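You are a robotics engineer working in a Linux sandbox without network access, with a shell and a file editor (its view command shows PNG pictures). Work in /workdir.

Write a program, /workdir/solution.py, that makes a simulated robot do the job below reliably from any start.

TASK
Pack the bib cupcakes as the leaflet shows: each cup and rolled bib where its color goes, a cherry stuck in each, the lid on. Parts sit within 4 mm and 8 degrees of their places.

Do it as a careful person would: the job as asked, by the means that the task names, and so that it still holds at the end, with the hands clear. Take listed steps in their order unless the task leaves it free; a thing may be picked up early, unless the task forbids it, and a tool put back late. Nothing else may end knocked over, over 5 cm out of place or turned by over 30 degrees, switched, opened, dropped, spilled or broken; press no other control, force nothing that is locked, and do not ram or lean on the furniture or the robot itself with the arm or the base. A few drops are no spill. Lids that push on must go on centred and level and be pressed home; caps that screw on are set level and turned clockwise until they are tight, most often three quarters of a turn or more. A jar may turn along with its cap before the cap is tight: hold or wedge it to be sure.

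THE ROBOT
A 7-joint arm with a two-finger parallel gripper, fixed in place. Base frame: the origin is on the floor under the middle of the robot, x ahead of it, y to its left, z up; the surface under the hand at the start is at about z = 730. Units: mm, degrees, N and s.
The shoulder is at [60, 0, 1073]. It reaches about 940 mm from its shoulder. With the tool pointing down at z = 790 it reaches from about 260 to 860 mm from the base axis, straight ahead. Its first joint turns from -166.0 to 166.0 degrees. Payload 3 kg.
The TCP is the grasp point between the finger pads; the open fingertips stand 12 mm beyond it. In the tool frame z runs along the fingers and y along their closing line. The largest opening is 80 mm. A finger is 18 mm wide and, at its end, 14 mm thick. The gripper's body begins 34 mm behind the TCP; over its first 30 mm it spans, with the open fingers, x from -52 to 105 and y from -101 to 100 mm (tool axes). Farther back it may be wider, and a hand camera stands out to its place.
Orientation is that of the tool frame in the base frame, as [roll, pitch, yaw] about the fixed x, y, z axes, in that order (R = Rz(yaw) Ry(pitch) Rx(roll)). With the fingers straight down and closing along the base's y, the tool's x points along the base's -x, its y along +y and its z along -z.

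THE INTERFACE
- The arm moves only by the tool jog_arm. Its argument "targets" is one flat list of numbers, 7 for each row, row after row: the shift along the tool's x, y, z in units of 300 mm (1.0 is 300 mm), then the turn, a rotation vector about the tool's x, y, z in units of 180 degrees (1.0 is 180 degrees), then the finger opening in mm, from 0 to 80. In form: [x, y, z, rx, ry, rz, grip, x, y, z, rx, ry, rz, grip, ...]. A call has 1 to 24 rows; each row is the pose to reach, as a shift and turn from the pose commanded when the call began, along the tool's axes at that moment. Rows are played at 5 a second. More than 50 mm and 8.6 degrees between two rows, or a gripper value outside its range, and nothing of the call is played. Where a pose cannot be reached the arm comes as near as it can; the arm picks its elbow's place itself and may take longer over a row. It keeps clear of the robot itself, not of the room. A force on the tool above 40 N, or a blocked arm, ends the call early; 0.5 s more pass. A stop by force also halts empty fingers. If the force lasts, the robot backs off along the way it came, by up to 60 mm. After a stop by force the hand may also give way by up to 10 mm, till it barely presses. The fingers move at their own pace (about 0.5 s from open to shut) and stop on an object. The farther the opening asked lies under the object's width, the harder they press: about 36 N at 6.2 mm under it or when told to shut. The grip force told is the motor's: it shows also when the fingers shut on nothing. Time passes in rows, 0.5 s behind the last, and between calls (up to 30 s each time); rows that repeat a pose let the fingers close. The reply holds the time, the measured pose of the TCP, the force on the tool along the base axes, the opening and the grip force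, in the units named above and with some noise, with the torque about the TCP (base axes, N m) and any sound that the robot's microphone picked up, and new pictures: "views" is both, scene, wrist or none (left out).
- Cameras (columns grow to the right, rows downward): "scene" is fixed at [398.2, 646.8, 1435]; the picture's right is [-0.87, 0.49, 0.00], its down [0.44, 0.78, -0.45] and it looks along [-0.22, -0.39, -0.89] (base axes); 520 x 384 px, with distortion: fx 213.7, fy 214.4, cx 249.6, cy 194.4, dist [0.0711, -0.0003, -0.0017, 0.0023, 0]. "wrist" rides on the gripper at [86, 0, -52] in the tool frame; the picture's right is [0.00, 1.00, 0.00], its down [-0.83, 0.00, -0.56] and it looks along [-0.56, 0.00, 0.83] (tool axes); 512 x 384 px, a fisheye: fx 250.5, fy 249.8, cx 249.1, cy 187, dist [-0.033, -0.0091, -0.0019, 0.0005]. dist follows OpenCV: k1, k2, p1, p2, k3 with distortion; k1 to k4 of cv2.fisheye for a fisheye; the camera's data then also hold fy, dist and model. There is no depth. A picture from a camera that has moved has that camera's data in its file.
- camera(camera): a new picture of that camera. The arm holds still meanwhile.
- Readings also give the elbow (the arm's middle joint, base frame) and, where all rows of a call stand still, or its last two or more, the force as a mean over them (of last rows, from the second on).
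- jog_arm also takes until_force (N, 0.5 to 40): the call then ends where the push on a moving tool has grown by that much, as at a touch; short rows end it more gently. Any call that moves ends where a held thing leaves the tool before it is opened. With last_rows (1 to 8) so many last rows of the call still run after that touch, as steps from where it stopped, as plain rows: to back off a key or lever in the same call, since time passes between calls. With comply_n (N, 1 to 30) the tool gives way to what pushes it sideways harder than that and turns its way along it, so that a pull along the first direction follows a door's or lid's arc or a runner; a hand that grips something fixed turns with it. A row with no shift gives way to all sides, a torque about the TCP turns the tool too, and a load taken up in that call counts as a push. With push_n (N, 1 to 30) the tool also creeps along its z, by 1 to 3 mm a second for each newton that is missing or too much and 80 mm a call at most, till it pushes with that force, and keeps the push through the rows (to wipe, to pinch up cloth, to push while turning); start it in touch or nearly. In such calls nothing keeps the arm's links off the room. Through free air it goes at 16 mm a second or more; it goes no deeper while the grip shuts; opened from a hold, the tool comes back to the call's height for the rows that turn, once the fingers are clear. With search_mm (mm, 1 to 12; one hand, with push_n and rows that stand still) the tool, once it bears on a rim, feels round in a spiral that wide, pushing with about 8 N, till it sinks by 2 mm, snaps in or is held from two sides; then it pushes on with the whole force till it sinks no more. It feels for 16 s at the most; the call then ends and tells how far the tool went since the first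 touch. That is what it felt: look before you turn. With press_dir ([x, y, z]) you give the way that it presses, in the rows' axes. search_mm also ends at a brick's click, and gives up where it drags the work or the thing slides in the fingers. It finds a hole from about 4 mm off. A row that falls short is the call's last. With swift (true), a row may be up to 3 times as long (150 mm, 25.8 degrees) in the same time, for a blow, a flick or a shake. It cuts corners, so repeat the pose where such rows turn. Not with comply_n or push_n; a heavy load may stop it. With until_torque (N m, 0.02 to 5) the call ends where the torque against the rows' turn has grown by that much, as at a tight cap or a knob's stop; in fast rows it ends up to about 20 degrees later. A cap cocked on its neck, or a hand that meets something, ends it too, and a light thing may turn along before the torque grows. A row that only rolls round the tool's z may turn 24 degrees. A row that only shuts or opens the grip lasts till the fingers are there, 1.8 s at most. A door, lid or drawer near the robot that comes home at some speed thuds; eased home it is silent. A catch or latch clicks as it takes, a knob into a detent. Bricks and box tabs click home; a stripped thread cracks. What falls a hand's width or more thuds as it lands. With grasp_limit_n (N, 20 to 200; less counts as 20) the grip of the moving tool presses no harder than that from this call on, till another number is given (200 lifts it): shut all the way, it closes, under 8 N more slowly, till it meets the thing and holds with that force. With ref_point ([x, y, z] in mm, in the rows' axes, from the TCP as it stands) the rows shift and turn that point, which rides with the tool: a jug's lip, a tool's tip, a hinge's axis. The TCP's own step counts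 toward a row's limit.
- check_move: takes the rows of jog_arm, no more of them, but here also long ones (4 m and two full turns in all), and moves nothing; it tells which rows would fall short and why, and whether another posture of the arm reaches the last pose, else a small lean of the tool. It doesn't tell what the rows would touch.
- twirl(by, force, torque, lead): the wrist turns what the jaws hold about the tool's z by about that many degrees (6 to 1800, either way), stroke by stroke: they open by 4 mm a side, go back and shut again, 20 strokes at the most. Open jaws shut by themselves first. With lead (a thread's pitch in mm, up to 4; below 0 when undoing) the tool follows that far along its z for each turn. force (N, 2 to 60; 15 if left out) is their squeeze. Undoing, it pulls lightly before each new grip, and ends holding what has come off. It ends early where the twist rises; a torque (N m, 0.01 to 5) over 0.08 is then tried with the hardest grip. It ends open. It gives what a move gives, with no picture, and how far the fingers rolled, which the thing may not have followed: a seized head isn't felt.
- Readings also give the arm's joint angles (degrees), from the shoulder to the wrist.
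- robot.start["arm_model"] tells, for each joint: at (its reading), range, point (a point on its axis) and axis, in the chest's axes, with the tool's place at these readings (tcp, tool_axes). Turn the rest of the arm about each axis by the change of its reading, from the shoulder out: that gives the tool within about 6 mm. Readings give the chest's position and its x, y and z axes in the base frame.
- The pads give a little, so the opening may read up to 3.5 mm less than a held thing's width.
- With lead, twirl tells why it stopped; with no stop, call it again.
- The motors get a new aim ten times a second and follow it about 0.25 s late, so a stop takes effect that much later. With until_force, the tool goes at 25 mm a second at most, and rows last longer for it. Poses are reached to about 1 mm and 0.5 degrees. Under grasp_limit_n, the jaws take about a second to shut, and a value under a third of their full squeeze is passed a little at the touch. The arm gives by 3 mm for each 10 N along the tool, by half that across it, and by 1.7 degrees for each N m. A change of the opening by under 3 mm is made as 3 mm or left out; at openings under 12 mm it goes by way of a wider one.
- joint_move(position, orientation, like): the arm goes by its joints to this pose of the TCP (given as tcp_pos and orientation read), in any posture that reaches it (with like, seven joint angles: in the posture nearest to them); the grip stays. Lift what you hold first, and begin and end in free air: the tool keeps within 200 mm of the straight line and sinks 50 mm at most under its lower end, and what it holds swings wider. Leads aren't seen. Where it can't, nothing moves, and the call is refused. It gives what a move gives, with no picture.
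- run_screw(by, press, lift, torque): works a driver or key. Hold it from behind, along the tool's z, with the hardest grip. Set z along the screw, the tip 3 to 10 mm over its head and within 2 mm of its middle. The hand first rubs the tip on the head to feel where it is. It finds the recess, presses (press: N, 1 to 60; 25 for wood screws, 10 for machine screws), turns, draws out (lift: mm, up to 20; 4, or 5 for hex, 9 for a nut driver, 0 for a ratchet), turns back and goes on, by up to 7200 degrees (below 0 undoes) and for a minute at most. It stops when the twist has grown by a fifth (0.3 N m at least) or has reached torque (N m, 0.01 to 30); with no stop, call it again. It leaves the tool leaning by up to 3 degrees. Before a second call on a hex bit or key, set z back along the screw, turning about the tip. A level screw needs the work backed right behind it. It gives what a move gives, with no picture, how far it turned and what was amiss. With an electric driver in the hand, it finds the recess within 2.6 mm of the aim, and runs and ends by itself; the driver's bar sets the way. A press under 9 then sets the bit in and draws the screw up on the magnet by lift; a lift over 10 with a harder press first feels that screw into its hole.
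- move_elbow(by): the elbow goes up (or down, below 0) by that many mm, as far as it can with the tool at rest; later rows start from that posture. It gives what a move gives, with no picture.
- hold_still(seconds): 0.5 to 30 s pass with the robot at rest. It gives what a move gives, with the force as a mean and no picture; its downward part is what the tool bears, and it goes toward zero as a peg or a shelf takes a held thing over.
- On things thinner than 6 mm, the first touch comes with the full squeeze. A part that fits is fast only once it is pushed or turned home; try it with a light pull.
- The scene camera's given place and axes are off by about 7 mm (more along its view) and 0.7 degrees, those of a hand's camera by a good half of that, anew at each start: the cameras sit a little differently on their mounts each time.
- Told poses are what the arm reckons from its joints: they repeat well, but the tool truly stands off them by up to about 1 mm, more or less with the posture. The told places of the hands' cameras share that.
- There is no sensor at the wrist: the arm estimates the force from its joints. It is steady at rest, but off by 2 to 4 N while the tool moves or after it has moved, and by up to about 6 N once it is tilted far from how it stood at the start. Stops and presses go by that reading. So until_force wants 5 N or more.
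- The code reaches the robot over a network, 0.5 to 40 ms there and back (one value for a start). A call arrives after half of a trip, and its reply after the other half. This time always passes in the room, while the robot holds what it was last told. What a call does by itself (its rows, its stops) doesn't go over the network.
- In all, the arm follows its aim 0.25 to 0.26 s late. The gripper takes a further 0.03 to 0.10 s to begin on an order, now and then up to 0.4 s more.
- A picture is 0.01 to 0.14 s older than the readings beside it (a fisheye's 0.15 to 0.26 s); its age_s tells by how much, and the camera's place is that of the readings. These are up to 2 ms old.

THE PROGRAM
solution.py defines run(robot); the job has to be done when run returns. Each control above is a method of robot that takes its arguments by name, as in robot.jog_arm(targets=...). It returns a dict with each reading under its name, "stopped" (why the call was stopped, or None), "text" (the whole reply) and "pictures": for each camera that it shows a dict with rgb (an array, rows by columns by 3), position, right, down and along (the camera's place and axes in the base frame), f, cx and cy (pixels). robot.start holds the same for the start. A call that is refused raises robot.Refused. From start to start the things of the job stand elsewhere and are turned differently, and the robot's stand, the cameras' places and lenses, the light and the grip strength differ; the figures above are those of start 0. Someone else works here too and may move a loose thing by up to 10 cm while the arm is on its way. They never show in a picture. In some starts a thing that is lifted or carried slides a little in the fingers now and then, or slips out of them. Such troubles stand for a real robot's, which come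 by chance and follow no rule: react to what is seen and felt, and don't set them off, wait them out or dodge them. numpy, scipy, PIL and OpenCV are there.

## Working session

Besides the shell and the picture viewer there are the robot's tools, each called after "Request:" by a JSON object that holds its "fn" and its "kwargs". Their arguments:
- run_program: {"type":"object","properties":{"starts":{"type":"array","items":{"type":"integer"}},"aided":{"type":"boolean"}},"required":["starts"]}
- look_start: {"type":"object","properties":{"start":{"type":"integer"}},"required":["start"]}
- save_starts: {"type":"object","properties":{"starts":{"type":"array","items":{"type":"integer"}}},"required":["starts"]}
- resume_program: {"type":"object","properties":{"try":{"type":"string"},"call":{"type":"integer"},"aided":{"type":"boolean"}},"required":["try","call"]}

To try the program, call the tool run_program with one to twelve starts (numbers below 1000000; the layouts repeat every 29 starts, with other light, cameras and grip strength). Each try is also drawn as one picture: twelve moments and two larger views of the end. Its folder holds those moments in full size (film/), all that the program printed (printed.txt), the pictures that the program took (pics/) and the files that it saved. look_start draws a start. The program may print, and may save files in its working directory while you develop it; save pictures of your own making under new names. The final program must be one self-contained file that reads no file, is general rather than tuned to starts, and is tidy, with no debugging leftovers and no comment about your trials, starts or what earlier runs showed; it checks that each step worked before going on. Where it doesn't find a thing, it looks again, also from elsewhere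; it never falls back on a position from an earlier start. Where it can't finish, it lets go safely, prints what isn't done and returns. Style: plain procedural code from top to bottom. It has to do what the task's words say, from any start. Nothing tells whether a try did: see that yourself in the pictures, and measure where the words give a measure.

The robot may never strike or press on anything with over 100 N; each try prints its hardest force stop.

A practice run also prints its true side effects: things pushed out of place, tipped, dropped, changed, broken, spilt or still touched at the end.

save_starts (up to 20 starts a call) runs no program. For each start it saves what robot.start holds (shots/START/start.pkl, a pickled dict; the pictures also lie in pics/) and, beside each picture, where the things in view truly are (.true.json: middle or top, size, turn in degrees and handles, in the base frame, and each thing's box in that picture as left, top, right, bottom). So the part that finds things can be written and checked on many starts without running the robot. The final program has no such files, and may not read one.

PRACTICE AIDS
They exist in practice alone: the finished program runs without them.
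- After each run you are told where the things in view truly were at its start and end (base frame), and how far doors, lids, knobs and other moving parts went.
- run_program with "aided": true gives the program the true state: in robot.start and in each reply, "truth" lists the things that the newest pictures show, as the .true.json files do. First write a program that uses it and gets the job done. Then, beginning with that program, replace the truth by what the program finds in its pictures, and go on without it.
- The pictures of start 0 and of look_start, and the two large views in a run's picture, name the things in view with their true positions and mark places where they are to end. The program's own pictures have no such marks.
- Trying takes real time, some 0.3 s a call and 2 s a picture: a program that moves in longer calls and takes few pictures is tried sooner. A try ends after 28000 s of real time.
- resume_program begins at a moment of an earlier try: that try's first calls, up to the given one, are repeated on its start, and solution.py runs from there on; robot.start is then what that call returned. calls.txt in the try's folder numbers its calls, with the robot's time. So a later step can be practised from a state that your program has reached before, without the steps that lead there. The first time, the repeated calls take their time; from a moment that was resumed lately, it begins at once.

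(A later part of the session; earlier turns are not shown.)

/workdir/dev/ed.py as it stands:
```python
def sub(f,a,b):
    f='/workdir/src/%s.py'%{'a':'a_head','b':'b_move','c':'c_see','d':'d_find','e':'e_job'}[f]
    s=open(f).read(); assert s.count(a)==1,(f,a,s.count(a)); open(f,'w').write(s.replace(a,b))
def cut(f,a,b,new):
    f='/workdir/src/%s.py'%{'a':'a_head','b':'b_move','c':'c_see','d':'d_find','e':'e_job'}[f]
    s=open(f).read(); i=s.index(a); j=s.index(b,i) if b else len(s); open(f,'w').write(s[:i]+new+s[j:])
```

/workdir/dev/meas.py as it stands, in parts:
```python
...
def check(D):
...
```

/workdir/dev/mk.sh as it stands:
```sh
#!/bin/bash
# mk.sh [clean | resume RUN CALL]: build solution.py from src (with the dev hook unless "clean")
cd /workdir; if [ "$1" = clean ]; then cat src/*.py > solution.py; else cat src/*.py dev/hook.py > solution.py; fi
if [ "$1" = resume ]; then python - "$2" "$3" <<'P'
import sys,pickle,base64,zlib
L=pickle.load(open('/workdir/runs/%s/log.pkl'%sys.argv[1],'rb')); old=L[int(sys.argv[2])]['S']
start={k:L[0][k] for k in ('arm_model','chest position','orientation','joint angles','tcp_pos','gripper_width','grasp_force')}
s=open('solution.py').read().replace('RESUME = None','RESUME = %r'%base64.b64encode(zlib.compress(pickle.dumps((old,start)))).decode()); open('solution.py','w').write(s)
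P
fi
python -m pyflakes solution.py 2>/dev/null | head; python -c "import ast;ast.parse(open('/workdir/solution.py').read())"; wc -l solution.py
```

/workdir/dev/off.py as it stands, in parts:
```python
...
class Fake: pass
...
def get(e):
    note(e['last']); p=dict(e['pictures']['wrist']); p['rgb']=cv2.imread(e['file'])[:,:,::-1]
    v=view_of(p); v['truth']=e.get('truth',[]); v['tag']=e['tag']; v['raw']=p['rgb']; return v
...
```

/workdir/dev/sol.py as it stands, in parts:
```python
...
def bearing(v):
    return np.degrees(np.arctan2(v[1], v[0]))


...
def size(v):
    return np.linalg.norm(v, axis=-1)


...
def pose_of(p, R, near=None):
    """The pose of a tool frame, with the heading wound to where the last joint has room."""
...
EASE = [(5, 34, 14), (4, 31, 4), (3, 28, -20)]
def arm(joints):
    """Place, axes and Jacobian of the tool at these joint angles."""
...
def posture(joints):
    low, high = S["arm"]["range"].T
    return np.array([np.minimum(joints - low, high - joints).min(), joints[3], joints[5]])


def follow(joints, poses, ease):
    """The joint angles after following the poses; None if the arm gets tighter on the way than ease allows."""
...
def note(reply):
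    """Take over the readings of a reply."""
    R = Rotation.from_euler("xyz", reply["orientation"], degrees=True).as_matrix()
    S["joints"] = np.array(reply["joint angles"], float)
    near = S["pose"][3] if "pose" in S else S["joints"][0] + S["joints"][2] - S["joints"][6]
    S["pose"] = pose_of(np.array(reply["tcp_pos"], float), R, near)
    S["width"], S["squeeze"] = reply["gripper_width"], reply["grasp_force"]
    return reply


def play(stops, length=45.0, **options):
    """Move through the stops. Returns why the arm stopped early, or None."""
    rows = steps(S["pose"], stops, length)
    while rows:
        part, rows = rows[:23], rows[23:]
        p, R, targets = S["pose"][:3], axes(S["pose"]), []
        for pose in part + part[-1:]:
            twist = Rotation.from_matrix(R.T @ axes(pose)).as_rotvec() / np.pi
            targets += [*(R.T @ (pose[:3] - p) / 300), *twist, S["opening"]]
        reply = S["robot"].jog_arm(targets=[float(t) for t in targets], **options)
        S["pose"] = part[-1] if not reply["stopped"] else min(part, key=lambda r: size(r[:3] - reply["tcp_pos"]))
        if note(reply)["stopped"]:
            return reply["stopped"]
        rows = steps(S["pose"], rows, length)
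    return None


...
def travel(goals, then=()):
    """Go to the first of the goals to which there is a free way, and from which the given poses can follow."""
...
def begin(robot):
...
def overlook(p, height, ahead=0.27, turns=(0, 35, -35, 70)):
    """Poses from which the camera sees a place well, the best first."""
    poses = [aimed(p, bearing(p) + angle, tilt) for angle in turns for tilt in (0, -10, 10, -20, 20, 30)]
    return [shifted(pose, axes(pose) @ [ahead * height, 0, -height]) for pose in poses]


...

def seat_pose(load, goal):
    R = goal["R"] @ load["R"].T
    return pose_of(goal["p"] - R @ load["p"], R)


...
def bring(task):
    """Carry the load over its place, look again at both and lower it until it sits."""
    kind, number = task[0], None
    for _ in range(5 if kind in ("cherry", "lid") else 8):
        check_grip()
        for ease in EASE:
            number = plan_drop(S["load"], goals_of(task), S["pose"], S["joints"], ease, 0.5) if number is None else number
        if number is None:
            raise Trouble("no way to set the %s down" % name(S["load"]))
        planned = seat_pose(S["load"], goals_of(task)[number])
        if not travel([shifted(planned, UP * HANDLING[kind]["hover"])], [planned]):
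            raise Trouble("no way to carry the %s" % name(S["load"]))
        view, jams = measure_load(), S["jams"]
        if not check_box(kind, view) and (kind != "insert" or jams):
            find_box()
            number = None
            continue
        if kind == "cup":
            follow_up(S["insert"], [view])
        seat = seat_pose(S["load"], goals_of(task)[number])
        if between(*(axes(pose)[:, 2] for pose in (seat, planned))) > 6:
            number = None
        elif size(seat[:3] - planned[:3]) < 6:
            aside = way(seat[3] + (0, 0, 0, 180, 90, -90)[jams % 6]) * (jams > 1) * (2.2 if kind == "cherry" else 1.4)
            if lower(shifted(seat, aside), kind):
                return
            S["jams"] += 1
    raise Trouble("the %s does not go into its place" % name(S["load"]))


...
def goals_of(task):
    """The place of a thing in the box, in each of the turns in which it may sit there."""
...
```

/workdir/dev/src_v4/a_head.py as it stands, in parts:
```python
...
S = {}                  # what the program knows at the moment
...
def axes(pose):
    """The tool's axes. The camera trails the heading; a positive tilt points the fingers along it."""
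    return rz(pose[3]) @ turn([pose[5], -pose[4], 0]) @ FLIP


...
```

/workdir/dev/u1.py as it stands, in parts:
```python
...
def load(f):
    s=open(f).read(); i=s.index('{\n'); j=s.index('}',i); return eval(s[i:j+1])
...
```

Request:
{"fn": "resume_program", "kwargs": {"try": "049_start324", "call": 369}}

```text
start 324: the program ran to its end; ended at 853 s after 0 calls; force stops 0; side effects: none; picture: runs/051_start324/film.png
truly, at the start (base frame, mm): cupcake box middle [368.0, 553.0, 748.0], turned 107.0 degrees; card insert middle [172.0, 700.0, 759.0], turned -44.0 degrees; clear lid middle [306.0, 839.0, 783.0], turned -44.0 degrees; baking cup middle [507.0, 342.0, 754.0], turned -45.0 degrees; rolled bib middle [699.0, 416.0, 763.0], turned -45.0 degrees; felt cherry pick middle [768.0, 372.0, 741.0], turned 165.0 degrees; baking cup middle [615.0, 201.0, 754.0], turned -19.0 degrees; rolled bib middle [573.0, 408.0, 763.0], turned 25.0 degrees; felt cherry pick middle [682.0, 511.0, 741.0], turned 53.0 degrees; baking cup middle [632.0, 349.0, 754.0], turned -45.0 degrees; rolled bib middle [566.0, 283.0, 763.0], turned 95.0 degrees; felt cherry pick middle [743.0, 437.0, 741.0], turned -174.0 degrees; baking cup middle [643.0, 462.0, 754.0], turned 135.0 degrees; rolled bib middle [691.0, 291.0, 763.0], turned 165.0 degrees; felt cherry pick middle [713.0, 475.0, 741.0], turned 6.0 degrees; lid tray middle [241.0, 772.0, 736.0], turned -44.0 degrees
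truly, at the end (base frame, mm): cupcake box middle [368.0, 552.0, 748.0], turned 107.0 degrees; card insert middle [369.0, 552.0, 758.0], turned -73.0 degrees; clear lid middle [306.0, 839.0, 783.0], turned -44.0 degrees; baking cup middle [395.0, 602.0, 753.0], turned -95.0 degrees; rolled bib middle [341.0, 501.0, 765.0], turned -45.0 degrees; felt cherry pick middle [420.0, 523.0, 791.0], turned -150.0 degrees; baking cup middle [420.0, 524.0, 753.0], turned 44.0 degrees; rolled bib middle [318.0, 579.0, 765.0], turned 26.0 degrees; felt cherry pick middle [317.0, 578.0, 791.0], turned 34.0 degrees; baking cup middle [318.0, 580.0, 753.0], turned -44.0 degrees; rolled bib middle [420.0, 522.0, 765.0], turned 98.0 degrees; felt cherry pick middle [395.0, 602.0, 791.0], turned -165.0 degrees; baking cup middle [342.0, 501.0, 753.0], turned 92.0 degrees; rolled bib middle [395.0, 603.0, 765.0], turned 168.0 degrees; felt cherry pick middle [341.0, 500.0, 791.0], turned -169.0 degrees; lid tray middle [241.0, 772.0, 736.0], turned -44.0 degrees
tcp_pos [313.1, 585.2, 865.4]
orientation [150.4, 40.4, 95.9]
joint angles [57.6, 50.0, 28.2, 82.2, -58.0, 92.9, -184.5]
elbow [181.9, 265.0, 1220.0]
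gripper_width 28.2
stopped None
```

```bash
cd /workdir/dev; cat > w2.py <<'E'
from off import *
s=pickle.load(open('/workdir/runs/051_start324/s.pkl','rb'))
L=pickle.load(open('/workdir/runs/050_start324/log.pkl','rb')); R=Fake(); R.start=L[0]; begin(R)
print(S['arm']['range'].T, list(s))
e=[e for e in L if e['tag'].startswith('confirm/examine')][-1]
S.update(e['S']); 
S['pose']=np.array([311.8,585.01,848.19,286.87,41.21,25.14]); note(s); print(S['pose'],S['joints'],posture(S['joints']))
p,Rm,J=arm(S['joints']); print(p,np.degrees(Rotation.from_matrix(axes(S['pose'])@Rm.T).as_rotvec()))
for ease in EASE:
    print(ease, follow(S['joints'],[S['pose']],ease))
for e in L:
    if e['tag'].startswith('bring/lower'): print(e['n'],e['S']['pose'].round(),np.round(e['joint angles']))
E
python w2.py | tail -24; sed -n 95,155p ../src/a_head.py
```

```text
75 [412. 584. 813.  47.  -0.   9.] [50. 43.  8. 96.  8. 40.  3.]
76 [415. 584. 813.  47.  -0.  11.] [50. 48.  8. 95.  8. 37.  2.]
95 [322. 520. 814.  47.  -0. -10.] [ 74.  31.  -9. 117. -10.  37.  28.]
96 [322. 520. 814.  47.   0. -11.] [ 73.  36.  -8. 116. -10.  32.  29.]
113 [326. 554. 813.  17.   0.   9.] [ 69.  32.  -4. 117.  21.  25.  30.]
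114 [326. 554. 813.  17.  -0.  10.] [ 67.  38.  -2. 115.  22.  21.  28.]
132 [419. 525. 825.  32.  -0.   0.] [ 49.  35.   7. 108.  -6.  38.  28.]
133 [419. 524. 826.  32.  -0.   0.] [ 49.  40.   7. 106.  -7.  35.  28.]
161 [395. 601. 828.  32.   0.  -0.] [57. 43.  5. 93. -4. 44. 31.]
162 [396. 603. 825.  32.  -0.   0.] [57. 47.  4. 92. -5. 42. 32.]
179 [341. 501. 826.  32.  -0.   0.] [ 58.  27.   3. 121.  -2.  32.  30.]
180 [342. 502. 825.  32.  -0.  -0.] [ 58.  32.   2. 120.  -3.  28.  31.]
197 [319. 580. 828.  32.   0.   0.] [ 65.  34.   1. 108.  -2.  38.  35.]
198 [318. 579. 826.  32.   0.  -1.] [ 65.  39.   1. 107.  -2.  34.  36.]
245 [421. 516. 843. 107.  39.  -1.] [  25.   34.   30.  118.   61.   19. -116.]
246 [422. 516. 842. 107.  39.  -1.] [  24.   39.   32.  116.   63.   16. -121.]
309 [401. 596. 843. 137.  39.   2.] [ 15.  55.  46.  96.   4.  42. -94.]
310 [399. 598. 844. 137.  39.   2.] [ 16.  58.  44.  95.   3.  40. -94.]
340 [343. 493. 845.  92.  38.  12.] [  36.   24.   23.  128.   81.   22. -112.]
341 [341. 493. 844.  92.  38.  11.] [  36.   30.   23.  126.   85.   20. -119.]
390 [316. 585. 847. 257.  42.  24.] [  65.   66.   20.   51.  -39.  111. -174.]
391 [316. 586. 846. 257.  43.  24.] [  65.   69.   20.   50.  -40.  109. -174.]
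412 [365. 551. 937.  17.  31.  -0.] [ 86.  19. -24. 122. -39.  23.  82.]
413 [365. 551. 937.  17.  31.   0.] [ 88.  31. -28. 121. -41.  14.  88.]


def world(thing, points):
    return np.asarray(points, float) @ thing["R"].T + thing["p"]


def local(thing, points):
    return (np.asarray(points, float) - thing["p"]) @ thing["R"]


def middle_of(thing):
    return world(thing, UP * MIDDLE.get(thing["kind"], 0))


def lean(thing):
    return between(thing["R"][:, 2], UP)


def yaw(thing):
    return bearing(thing["R"][:, 0])


def name(thing):
    return " ".join(filter(None, [thing["colour"] if thing["kind"] in ("cup", "bib") else None, thing["kind"]]))


def axes(pose):
    """The tool's axes. The camera trails the heading; a positive tilt points the fingers along it."""
    return rz(pose[3]) @ turn([pose[5], -pose[4], 0]) @ FLIP


def pose_of(p, R, near=None):
    """The pose of a tool frame, with the heading wound to where the last joint has room."""
    near = bearing(p) + 45 if near is None else near
    q = Rotation.from_matrix(R @ FLIP).as_quat()
    heading = near + wrap(2 * np.degrees(np.arctan2(q[2], q[3])) - near)
    swing = Rotation.from_matrix(rz(-heading) @ R @ FLIP).as_rotvec(degrees=True)
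    return np.r_[p, heading, -swing[1], swing[0]]


def aimed(p, heading, tilt=0.0, roll=0.0):
    return pose_of(p, axes([0, 0, 0, heading, tilt, roll]))


def shifted(pose, by):
    return pose + np.r_[by, 0, 0, 0]


def tool_at(pose):
    return make("tool", pose[:3], axes(pose))


def inside(frame, thing):
    """A copy of a thing in the frame of another."""
    return dict(thing, p=local(frame, thing["p"]), R=frame["R"].T @ thing["R"])


def outside(frame, thing):
    """A copy in the base frame of a thing that is given in the frame of another."""
    return dict(thing, p=world(frame, thing["p"]), R=frame["R"] @ thing["R"])
```

```bash
cd /workdir/dev; python w2.py | head -9; grep -h "seated" ../runs/04[78]*/trace.txt ../runs/050*/trace.txt | sed 's/  */ /g' | awk -F'j \\[' '{split($2,a," "); if (a[7]+0<-140) print}' | cut -c1-150
```

```text
[[-164.  -99. -164.    6. -164.  -33. -209.]
 [ 164.   99.  164.  174.  164.  179.  119.]] ['stopped', 'text', 'time_s', 'tcp_pos', 'orientation', 'wrist_force', 'moment', 'gripper_width', 'grasp_force', 'joint angles', 'elbow', "joints allow a turn about the tool's z of", 'chest position', 'chest axes', 'arm_model']
[313.1 585.2 865.4 287.   42.   24.4] [  57.6   50.    28.2   82.2  -58.    92.9 -184.5] [24.5 82.2 92.9]
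[313.9 585.  865.9] [-0.1 -0.   0.1]
(5, 34, 14) [  57.7   50.    28.2   82.2  -58.1   92.9 -184.5]
(4, 31, 4) [  57.7   50.    28.2   82.2  -58.1   92.9 -184.5]
(3, 28, -20) [  57.7   50.    28.2   82.2  -58.1   92.9 -184.5]
35 [367. 552. 816. 107.  -0.  -0.] [ 52.  36.  10. 108. -10.  37. -40.]
36 [368. 552. 815. 107.  -0.  -0.] [ 52.  41.   9. 107. -11.  33. -39.]
c338 p94 bring: seated pose [348.1 547. 811.3 226.4 44. -14.3] dz 6.2 j [ 25. 76. 55. 62. -26. 100. -153.]
c244 p66 bring: seated pose [459.5 498.2 808.2 203.1 48. -0.8] dz 4.6 j [ 33. 78. 31. 38. -8. 111. -150.]
c340 p95 bring: seated pose [349.6 596.8 811. 235.2 13.2 -26.2] dz 1.5 j [ 31. 53. 34. 89. -0. 57. -179.]
c87 p23 bring: seated pose [355.3 392.9 772.4 221.9 0. -10.4] dz 2.2 j [ 16. 31. 30. 138. -16. 16. -164.]
c258 p65 bring: seated pose [390.9 304.7 808.3 87.2 39.2 1.3] dz 2.7 j [ 9. 19. 30. 144. 104. 22. -152.]
c342 p90 bring: seated pose [345.4 414.3 809. 191.7 25.1 0.3] dz 2.7 j [ 48. 28. 3. 121. 18. 53. -154.]
c404 p109 bring: seated pose [351.3 545.4 808.8 211.6 39. -0.2] dz 3.1 j [ 43. 57. 20. 72. 0. 88. -152.]
c299 p82 bring: seated pose [227.7 501.1 808.7 118.3 38.8 -0.8] dz 3.3 j [ 49. 25. 21. 132. 95. 20. -142.]
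c255 p66 bring: seated pose [547.1 137.2 808.8 65.9 44.9 1.7] dz 3.2 j [ -22. 26. 32. 136. 92. 26. -148.]
c328 p88 bring: seated pose [626.4 123.5 810.7 80.8 37.2 -11.9] dz 5.8 j [ -4. 30. 14. 124. 82. 25. -149.]
c36 p13 bring: seated pose [408.2 424.4 773. 213.8 0.1 0. ] dz 0.3 j [ 28. 34. 20. 125. -26. 26. -145.]
c322 p88 bring: seated pose [397.6 359.3 809.3 94.1 38.9 -0.8] dz 3.4 j [ 22. 22. 23. 138. 99. 22. -148.]
c391 p103 bring: seated pose [316.1 585.2 814.3 256.8 42.8 23.6] dz 5.7 j [ 65. 69. 20. 50. -40. 109. -174.]
```

```bash
cd /workdir; cat > solution.py <<'E'
def run(robot):
    print(robot.start['text'][:1500])
    print('stopped:', robot.start['stopped'])
E
cd dev; cat > w3.py <<'E'
from off import *
out=[]
for f in glob.glob('/workdir/runs/0[2-5]*/log.pkl'):
    try: L=pickle.load(open(f,'rb'))
    except Exception: continue
    for e in L:
        if 'S' in e and 'joints' in e['S'] and len(e['S']['pose'])==6:
            j=e['S']['joints']; h=e['S']['pose'][3]
            out.append((h-(j[0]+j[2]-j[6]), h-(j[0]+j[2]*np.cos(np.radians(j[1]))-j[4]*np.cos(np.radians(j[5]))-j[6]), h-(j[0]+j[2]-j[4]*np.cos(np.radians(j[5]))-j[6]),h-(j[0]+j[2]-j[4]-j[6])))
out=np.array(out); print(len(out)); print(np.percentile(out,[0,0.1,1,50,99,99.9,100],axis=0))
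E
python w3.py
```

```text
44558
[[-110.8  -22.2  -30.6  -44. ]
 [ -98.1  -13.5  -24.4  -36.1]
 [ -70.5   -6.5  -14.1  -22.4]
 [   0.2    0.    -0.2   -0.4]
 [  37.    12.1   10.8   19.7]
 [  83.2   23.8   17.5   29.7]
 [ 110.6   39.4   23.9   45.2]]
```

Request:
{"fn": "resume_program", "kwargs": {"try": "049_start324", "call": 359}}

```text
start 324: the program ran to its end; ended at 833 s after 0 calls; force stops 0; side effects: cake cherry1 is still touched; picture: runs/052_start324/film.png
truly, at the start (base frame, mm): cupcake box middle [368.0, 553.0, 748.0], turned 107.0 degrees; card insert middle [172.0, 700.0, 759.0], turned -44.0 degrees; clear lid middle [306.0, 839.0, 783.0], turned -44.0 degrees; baking cup middle [507.0, 342.0, 754.0], turned -45.0 degrees; rolled bib middle [699.0, 416.0, 763.0], turned -45.0 degrees; felt cherry pick middle [768.0, 372.0, 741.0], turned 165.0 degrees; baking cup middle [615.0, 201.0, 754.0], turned -19.0 degrees; rolled bib middle [573.0, 408.0, 763.0], turned 25.0 degrees; felt cherry pick middle [682.0, 511.0, 741.0], turned 53.0 degrees; baking cup middle [632.0, 349.0, 754.0], turned -45.0 degrees; rolled bib middle [566.0, 283.0, 763.0], turned 95.0 degrees; felt cherry pick middle [743.0, 437.0, 741.0], turned -174.0 degrees; baking cup middle [643.0, 462.0, 754.0], turned 135.0 degrees; rolled bib middle [691.0, 291.0, 763.0], turned 165.0 degrees; felt cherry pick middle [713.0, 475.0, 741.0], turned 6.0 degrees; lid tray middle [241.0, 772.0, 736.0], turned -44.0 degrees
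truly, at the end (base frame, mm): cupcake box middle [368.0, 552.0, 748.0], turned 107.0 degrees; card insert middle [369.0, 552.0, 758.0], turned -73.0 degrees; clear lid middle [306.0, 839.0, 783.0], turned -44.0 degrees; baking cup middle [395.0, 602.0, 753.0], turned -95.0 degrees; rolled bib middle [341.0, 501.0, 765.0], turned -45.0 degrees; felt cherry pick middle [420.0, 523.0, 791.0], turned -150.0 degrees; baking cup middle [420.0, 524.0, 753.0], turned 44.0 degrees; rolled bib middle [317.0, 579.0, 765.0], turned 26.0 degrees; felt cherry pick middle [310.0, 575.0, 829.0], turned -15.0 degrees; baking cup middle [318.0, 580.0, 753.0], turned -44.0 degrees; rolled bib middle [420.0, 522.0, 765.0], turned 98.0 degrees; felt cherry pick middle [395.0, 602.0, 791.0], turned -165.0 degrees; baking cup middle [342.0, 501.0, 753.0], turned 92.0 degrees; rolled bib middle [395.0, 603.0, 765.0], turned 168.0 degrees; felt cherry pick middle [341.0, 500.0, 791.0], turned -169.0 degrees; lid tray middle [241.0, 772.0, 736.0], turned -44.0 degrees
time_s: 833.0
tcp_pos: [310.4, 582.6, 847.7]
orientation: [149.8, 39.7, 46.4]
wrist_force: [-0.7, 1.0, 1.9]
moment: [0.22, 0.06, 0.2]
gripper_width: 16.2
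grasp_force: 17.9
joint angles: [67.7, 79.3, 16.9, 24.3, -29.7, 124.3, -165.4]
elbow: [160.9, 310.0, 1054.0]
out of reach, approached as far as the arm can: row 1 (row 1: the arm is stretched; short by 2.0 mm and 6.0 degrees)
joints allow a turn about the tool's z of: [290.0, -40.0]
chest position: [-0.1, 0.0, 1073.0]
chest axes: [[1.0, 0.0, 0.0], [0.0, 1.0, 0.0], [0.0, 0.0, 1.0]]
stopped: None
```

```bash
cd /workdir; cp dev/clean_v4.py solution.py; cd dev; cat > w4.py <<'E'
from off import *
import collections,re
C=collections.Counter()
for f in sorted(glob.glob('/workdir/runs/0[2-5]*/log.pkl')):
    try: L=pickle.load(open(f,'rb'))
    except Exception: continue
    for e in L:
        for l in e['text']:
            C[re.sub(r'[-0-9.]+','N',l)[:60]]+=1
            if 'out of reach' in l or 'short' in l: print(f.split('/')[3],e['n'],e['tag'],e.get('stopped'),l[50:170],np.round(e['joint angles']))
for k,v in C.most_common(20): print(v,k)
E
python w4.py | tail -50
```

```text
(no output)
```

```bash
cd /workdir/dev; python - <<'E'
import pickle,glob,collections
C=collections.Counter()
for f in sorted(glob.glob('/workdir/runs/0[2-5]*/log.pkl')):
    try: L=pickle.load(open(f,'rb'))
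    except Exception: continue
    for e in L:
        for k in e:
            C[k[:50]]+=1
            if 'reach' in k: print(f.split('/')[3],e['n'],e['tag'],e.get('stopped'),str(e[k])[:110],[round(j) for j in e['joint angles']])
print(C)
E
```

```text
023_start60 6 survey None row 1 [69, -18, 19, 138, 7, 59, 2]
023_start60 9 calibrate None row 1 [67, 41, 16, 95, 20, 47, 75]
023_start60 12 calibrate None row 1 [84, 39, 1, 96, 0, 46, 6]
023_start60 15 calibrate None row 1 [70, 41, 17, 95, -16, 47, -76]
023_start60 23 find_front None row 1 [85, 30, -19, 114, 16, 39, 66]
023_start60 27 find_front None row 1 [42, 44, 24, 91, -21, 50, -186]
023_start60 68 pack_round/read_tray None row 1 [55, 18, -25, 114, 10, 50, -4]
023_start70 6 survey None row 1 [52, -27, -18, 146, -10, 60, 12]
023_start70 13 calibrate None row 1 [70, 42, 18, 92, -16, 48, -76]
023_start70 66 pack_round/read_tray None row 1 [49, 16, -18, 115, 6, 49, -2]
023_start72 2 survey None row 1 [-2, -28, -18, 147, -10, 60, 5]
023_start72 7 survey None row 1 [-52, -21, -18, 142, -8, 59, 0]
023_start72 11 survey None row 1 [48, -22, 29, 140, 12, 59, -2]
023_start72 14 survey None row 1 [33, -24, 16, 145, 8, 59, 0]
023_start72 17 calibrate None row 1 [57, 24, 23, 127, 29, 35, 67]
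023_start72 20 calibrate None row 1 [62, 22, 21, 127, -14, 33, 16]
023_start72 23 calibrate None row 1 [53, 24, 29, 127, -20, 33, -70]
023_start72 45 pack_insert/confirm/inspect None row 1 [22, 7, 28, 143, -6, 31, -101]
023_start72 65 pack_round/confirm/inspect None row 1 [16, 7, 34, 143, -8, 31, -16]
023_start72 68 pack_round/read_tray None row 1 [0, 6, 20, 129, -3, 45, 4]
023_start72 73 pack_round/read_tray None row 1 [2, 6, 19, 129, -3, 45, 4]
023_start72 78 pack_round/read_tray None row 1 [0, 6, 20, 129, -3, 46, 4]
Counter({'stopped': 44662, 'n': 44662, 'call': 44662, 'tag': 44662, 'kw': 44662, 'row': 44662, 'text': 44662, 'pictures': 44662, 'S': 44558, 'time_s': 31592, 'tcp_pos': 31592, 'orientation': 31592, 'wrist_force': 31592, 'moment': 31592, 'gripper_width': 31592, 'grasp_force': 31592, 'joint angles': 31592, 'elbow': 31592, 'chest position': 31592, 'chest axes': 31592, "joints allow a turn about the tool's z of": 30282, 'truth': 24010, 'taken': 13072, 'mean force': 9302, 'stops so far': 480, 'arm_model': 104, 'stopped in row 22': 90, 'stopped in row 24': 84, 'stopped in row 7': 49, 'stopped in row 23': 38, 'heard': 29, 'stopped in row 4': 28, 'stopped in row 11': 24, 'out of reach, approached as far as the arm can': 22, 'stopped in row 10': 21, 'stopped in row 13': 16, 'stopped in row 14': 15, 'stopped in row 12': 14, 'stopped in row 15': 12, 'stopped in row 6': 10, 'stopped in row 18': 10, 'stopped in row 3': 10, 'stopped in row 19': 9, 'stopped in row 5': 8, 'stopped in row 20': 8, 'stopped in row 16': 7, 'stopped in row 17': 5, 'stopped in row 8': 5, 'stopped in row 21': 4, 'stopped in row 9': 3, 'stopped in row 1': 1})
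```

```bash
cd /workdir/dev; cat > e57.py <<'E'
from ed import *
sub('b','''    S["joints"] = np.array(reply["joint angles"], float)
    near = S["pose"][3] if "pose" in S else S["joints"][0] + S["joints"][2] - S["joints"][6]
    S["pose"] = pose_of(np.array(reply["tcp_pos"], float), R, near)
''','''    joints = S["joints"] = np.array(reply["joint angles"], float)
    wound = joints[0] + joints[2] - joints[4] * np.cos(np.radians(joints[5])) - joints[6]       # about the heading
    S["pose"] = pose_of(np.array(reply["tcp_pos"], float), R, wound)
''')
sub('b','''        reply = S["robot"].jog_arm(targets=[float(t) for t in targets], **options)
        S["pose"] = part[-1] if not reply["stopped"] else min(part, key=lambda r: size(r[:3] - reply["tcp_pos"]))
        if note(reply)["stopped"]:
            return reply["stopped"]
''','''        reply = note(S["robot"].jog_arm(targets=[float(t) for t in targets], **options))
        if reply["stopped"] or "out of reach" in reply["text"]:
            return reply["stopped"] or "a pose was out of reach"
''')
sub('e','''def seat_pose(load, goal):
    R = goal["R"] @ load["R"].T
    return pose_of(goal["p"] - R @ load["p"], R)
''','''def seat_pose(load, goal, near=None):
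    R = goal["R"] @ load["R"].T
    return pose_of(goal["p"] - R @ load["p"], R, near)
''')
sub('e','''        seat = seat_pose(S["load"], goals_of(task)[number])
        if between''','''        seat = seat_pose(S["load"], goals_of(task)[number], planned[3])
        if between''')
E
python e57.py; cd ..; grep -n "pose_of(\|aimed(\|seat_pose(" src/*.py | cut -c1-170; grep -n "move(\[\|play(\[\|feel_to(" src/*.py | cut -c1-150
```

```text
src/a_head.py:126:def pose_of(p, R, near=None):
src/a_head.py:135:def aimed(p, heading, tilt=0.0, roll=0.0):
src/a_head.py:136:    return pose_of(p, axes([0, 0, 0, heading, tilt, roll]))
src/b_move.py:152:    home = aimed(way(bearing(poses[0])) * 560 + UP * 950, poses[0][3])
src/b_move.py:168:    S["pose"] = pose_of(np.array(reply["tcp_pos"], float), R, wound)
src/d_find.py:146:    poses = [aimed(p, bearing(p) + angle, tilt) for angle in turns for tilt in (0, -10, 10, -20, 20, 30)]
src/d_find.py:179:    return visit([aimed(way(angle) * 450 + UP * 1060, angle)])
src/d_find.py:226:        near += visit([aimed(insert["p"] + UP * up + way(heading) * tilt / 2.5, heading + more, tilt)
src/d_find.py:284:        views = visit([aimed(box["p"] + UP * 120 - way(heading) * back, heading, tilt)
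src/e_job.py:45:                pose = aimed(thing["p"] + UP * (low + rise - BALL) + way(heading) * aside, heading, tilt)
src/e_job.py:61:                options.append((cost, pose_of(wall, turn(-9.5 * side * thing["R"] @ way(heading)) @ R)))
src/e_job.py:63:            options += [(cost + 4 * (number > 0) + short / 8, pose_of(world(thing, UP * height) - short * R[:, 2], R))
src/e_job.py:76:def seat_pose(load, goal, near=None):
src/e_job.py:78:    return pose_of(goal["p"] - R @ load["p"], R, near)
src/e_job.py:89:        seat = seat_pose(load, goal)
src/e_job.py:301:        planned = seat_pose(S["load"], goals_of(task)[number])
src/e_job.py:311:        seat = seat_pose(S["load"], goals_of(task)[number], planned[3])
src/e_job.py:371:        seat = seat_pose(load, place)
src/e_job.py:390:                options.append((cost + half / 3 + abs(aside) + outward / 2, pose_of(tips - TIPS * R[:, 2], R),
src/e_job.py:436:        grip = aimed(tray["p"] + rim + way(bearing(rim) + 90) * aside + UP * (7.5 + TIPS), bearing(rim) + side)
src/e_job.py:666:    if not travel([aimed(way(angle) * reach + UP * (TABLE + 260), angle + 30) for reach in (560, 480, 640)]):
src/b_move.py:201:def feel_to(goal, short=2.5):
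src/b_move.py:208:        play([goal], max(2, left / 21), until_force=6)
src/e_job.py:158:    play([shifted(S["pose"], UP * 10)], 2.5)
src/e_job.py:179:    move([before(grip)])
src/e_job.py:180:    if not feel_to(grip, 6 if thing["kind"] == "lid" else 2.5):
src/e_job.py:182:        play([before(grip)])
src/e_job.py:188:        play([before(grip)])
src/e_job.py:194:        play([grip], 2)
src/e_job.py:196:        play([before(grip)])
src/e_job.py:200:    play([shifted(S["pose"], UP * 16)], 4)
src/e_job.py:202:    move([shifted(grip, UP * LIFT)])
src/e_job.py:269:    move([shifted(seat, UP * how["hover"])])
src/e_job.py:274:    play([shifted(seat, -UP * beyond)], max(2, how["hover"] / 21), until_force=6)
src/e_job.py:278:    move([shifted(S["pose"], UP * 10)])
src/e_job.py:329:    play([before(S["pose"], 14) if lying(thing) else shifted(S["pose"], UP * 16)], 4)
src/e_job.py:330:    move([shifted(S["pose"], UP * 35)])
src/e_job.py:336:    feel_to(shifted(seat, -UP))
src/e_job.py:397:                if feel_to(start, 1.5):
src/e_job.py:398:                    feel_to(end)
src/e_job.py:399:                play([shifted(S["pose"], UP * 12 - unit(push) * 3)], 4)
src/e_job.py:400:                move([shifted(S["pose"], UP * 40)])
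src/e_job.py:439:            if feel_to(grip, 1.5):
src/e_job.py:442:                    play([end], 5, until_force=15)
src/e_job.py:445:            move([before(S["pose"])])
src/e_job.py:608:        play([shifted(S["pose"], -UP * 6)], 1, until_force=12)
src/e_job.py:626:        play([shifted(S["pose"], UP * (TABLE + 150 - S["pose"][2]))], 20)
src/e_job.py:667:        move([shifted(S["pose"], UP * 60)])
```

```bash
cd /workdir/dev; cat > w5.py <<'E'
from off import *
s=pickle.load(open('/workdir/runs/051_start324/s.pkl','rb'))
L=pickle.load(open('/workdir/runs/050_start324/log.pkl','rb')); R=Fake(); R.start=L[0]; begin(R); print(S['pose'],S['joints'])
S.update([e for e in L if e['tag'].startswith('confirm/examine')][-1]['S']); S['opening']=80.
sol.move=lambda stops: None
for off in 0,-360:
    note(s); S['pose'][3]+=off; p=np.array([317,578,803.7])
    print(S['pose'],'route found:',travel(overlook(p,75,0,[np.clip(S['pose'][3]-bearing(p),-40,130),45,0,100,-50,150])))
E
python w5.py; cd ..; dev/mk.sh clean; cp solution.py dev/clean_v5.py; rm -rf dev/src_v5; cp -r src dev/src_v5
cat > dev/m49.py <<'E'
from meas import check
D={
316:((372,533,52),(372,533,-127),(373,533,52),(429,542,364,591,380,477,315,525),(315,524,363,591,380,476,429,542),(363,592,314,525,430,543,379,476)),
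317:((479,521,-137),(479,521,43),(479,521,-47),(421,524,481,579,477,465,538,520),(538,521,476,465,481,579,420,524),(480,578,420,525,538,520,476,464)),
318:((485,597,-135),(486,597,45),(485,596,45),(427,598,486,655,484,541,543,597),(543,596,484,540,486,655,427,597),(543,597,427,598,485,540,486,656)),
319:((386,505,91),(387,505,-89),(386,505,-89),(427,547,429,466,346,545,348,464),(347,463,345,545,429,466,426,547),(430,465,346,545,427,546,346,464)),
320:((447,438,128),(447,439,-52),(447,438,-52),(453,496,504,432,389,444,439,381),(440,381,388,445,503,431,453,495),(503,430,389,445,440,382,453,496)),
321:((377,544,170),(377,544,-10),(376,544,-10),(343,592,424,577,330,512,409,497),(408,496,329,511,423,577,344,592),(329,510,408,497,422,577,343,592)),
322:((333,527,40),(333,528,40),(333,528,-50),(276,532,329,471,339,586,391,523),(276,533,338,585,328,470,390,524),(390,523,276,532,328,469,339,586)),
323:((344,576,-106),(343,577,-106),(343,577,-106),(293,548,315,626,370,527,392,605),(392,604,371,526,315,627,292,547),(293,547,315,626,393,605,372,527)),
325:((281,506,133),(281,507,-47),(282,506,-47),(283,565,224,509,339,506,280,450),(280,449,224,507,338,505,283,566),(223,507,280,448,338,504,283,566)),
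326:((596,178,-99),(596,178,-98),(597,178,-99),(642,213,630,132,561,225,550,143),(641,213,630,133,562,225,549,144),(642,212,549,144,561,226,629,133)),
327:((408,425,-146),(409,425,34),(409,425,-56),(465,415,420,482,397,369,353,436),(464,414,397,368,420,481,353,435),(420,480,353,434,464,413,397,369)),
}
check(D)
E
cd dev; python m49.py; cat meas.py
```

```text
[183.  465.  999.9   0.    0.   -0. ] [ 75.2  -6.    0.  137.    0.   49.1  75.2]
[313.1 585.2 865.4 287.   42.   24.4] route found: True
[313.1 585.2 865.4 -73.   42.   24.4] route found: False
1952 solution.py
316 insert 0.0/1 deg lid 1.0/0 deg cups 2.0(4) bibs 2.3(4) cherries 3.2(4)
317 insert 0.0/0 deg lid 0.0/0 deg cups 2.0(4) bibs 2.7(4) cherries 2.7(4)
318 insert 1.0/0 deg lid 1.0/0 deg cups 1.6(4) bibs 1.2(4) cherries 2.0(4)
319 insert 1.0/0 deg lid 0.0/0 deg cups 2.0(4) bibs 2.0(4) cherries 2.8(4)
320 insert 1.0/0 deg lid 0.0/0 deg cups 1.5(4) bibs 2.2(4) cherries 1.5(4)
321 insert 0.0/0 deg lid 1.0/0 deg cups 1.6(4) bibs 2.1(4) cherries 1.9(4)
322 insert 1.0/0 deg lid 1.0/0 deg cups 2.2(4) bibs 2.0(4) cherries 2.2(4)
323 insert 1.4/0 deg lid 1.4/0 deg cups 2.4(4) bibs 2.3(4) cherries 1.6(4)
325 insert 1.0/0 deg lid 1.0/0 deg cups 2.1(4) bibs 2.8(4) cherries 2.8(4)
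326 insert 0.0/1 deg lid 1.0/0 deg cups 1.5(4) bibs 1.9(4) cherries 2.1(4)
327 insert 1.0/0 deg lid 1.0/0 deg cups 1.3(4) bibs 1.5(4) cherries 2.3(4)
import numpy as np,sys
def check(D):
    for k,(box,ins,lid,cups,bibs,cher) in D.items():
        a=np.radians(box[2]); R=np.array([[np.cos(a),-np.sin(a)],[np.sin(a),np.cos(a)]]); c=np.array(box[:2])
        def off(P):
            q=(np.array(P,float).reshape(-1,2)-c)@R
            assert len({tuple(np.sign(x)) for x in q})==len(q)
            return '%.1f(%d)'%(np.linalg.norm(abs(q)-40.5,axis=1).max(),len(q))
        w=lambda x:abs((x-box[2]+45)%90-45)
        print(k,'insert %.1f/%d deg'%(np.linalg.norm(ins[:2]-c),w(ins[2])),'lid %.1f/%d deg'%(np.linalg.norm(lid[:2]-c),w(lid[2])),'cups',off(cups),'bibs',off(bibs),'cherries',off(cher))
if __name__=='__main__': check({
256:((370,615,-173),(371,615,7),(370,614,-83),(325,652,335,571,407,661,416,580),(416,580,334,571,406,661,325,651),(406,660,334,572,325,650,416,579)),
257:((484,500,-157),(484,500,23),(485,500,-67),(431,521,505,553,463,447,537,480),(537,479,462,446,505,554,432,522),(537,480,431,521,506,554,463,446)),
258:((373,534,53),(373,534,-127),(373,533,-37),(430,542,366,591,381,476,316,525),(315,525,366,590,380,475,430,540),(367,590,380,476,315,524,431,541)),
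259:((481,522,-138),(481,521,42),(481,522,-48),(424,523,484,579,479,465,538,520),(538,519,480,464,484,578,423,523),(484,579,423,524,538,520,479,464)),
260:((485,597,-135),(484,596,45),(484,596,45),(428,595,485,654,485,539,542,596),(542,596,483,539,485,652,426,595),(543,596,426,594,483,540,486,653)),
261:((386,505,91),(386,505,-88),(386,506,-89),(426,547,427,465,344,545,348,463),(348,464,344,544,427,465,425,548),(425,547,343,545,427,464,349,464)),
262:((446,438,128),(446,438,-52),(447,438,-52),(453,495,503,430,389,444,439,379),(439,378,390,443,503,431,453,495),(503,430,390,443,439,379,454,495)),
263:((376,544,170),(377,545,-11),(375,544,-10),(344,592,424,577,330,513,408,498),(409,498,330,512,423,576,346,592),(330,513,409,497,422,576,345,592)),
264:((332,527,40),(332,527,-140),(333,526,-50),(274,533,326,470,337,584,389,522),(275,533,337,583,326,469,388,522),(275,532,387,521,326,468,336,584)),
265:((344,576,-106),(345,576,-106),(344,576,-106),(296,547,317,625,372,526,395,604),(394,604,372,525,317,625,294,547),(294,548,317,625,393,604,373,526)),
266:((367,552,107),(368,553,-73),(367,551,17),(395,602,419,525,318,580,341,502),(340,502,317,579,418,524,395,602),(417,524,317,580,395,603,340,503)),
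267:((282,507,133),(282,506,-47),(282,507,-47),(225,508,338,503,279,450),(280,449,224,509,339,504,285,565),(224,509,285,564,339,503,280,448)),
})
```

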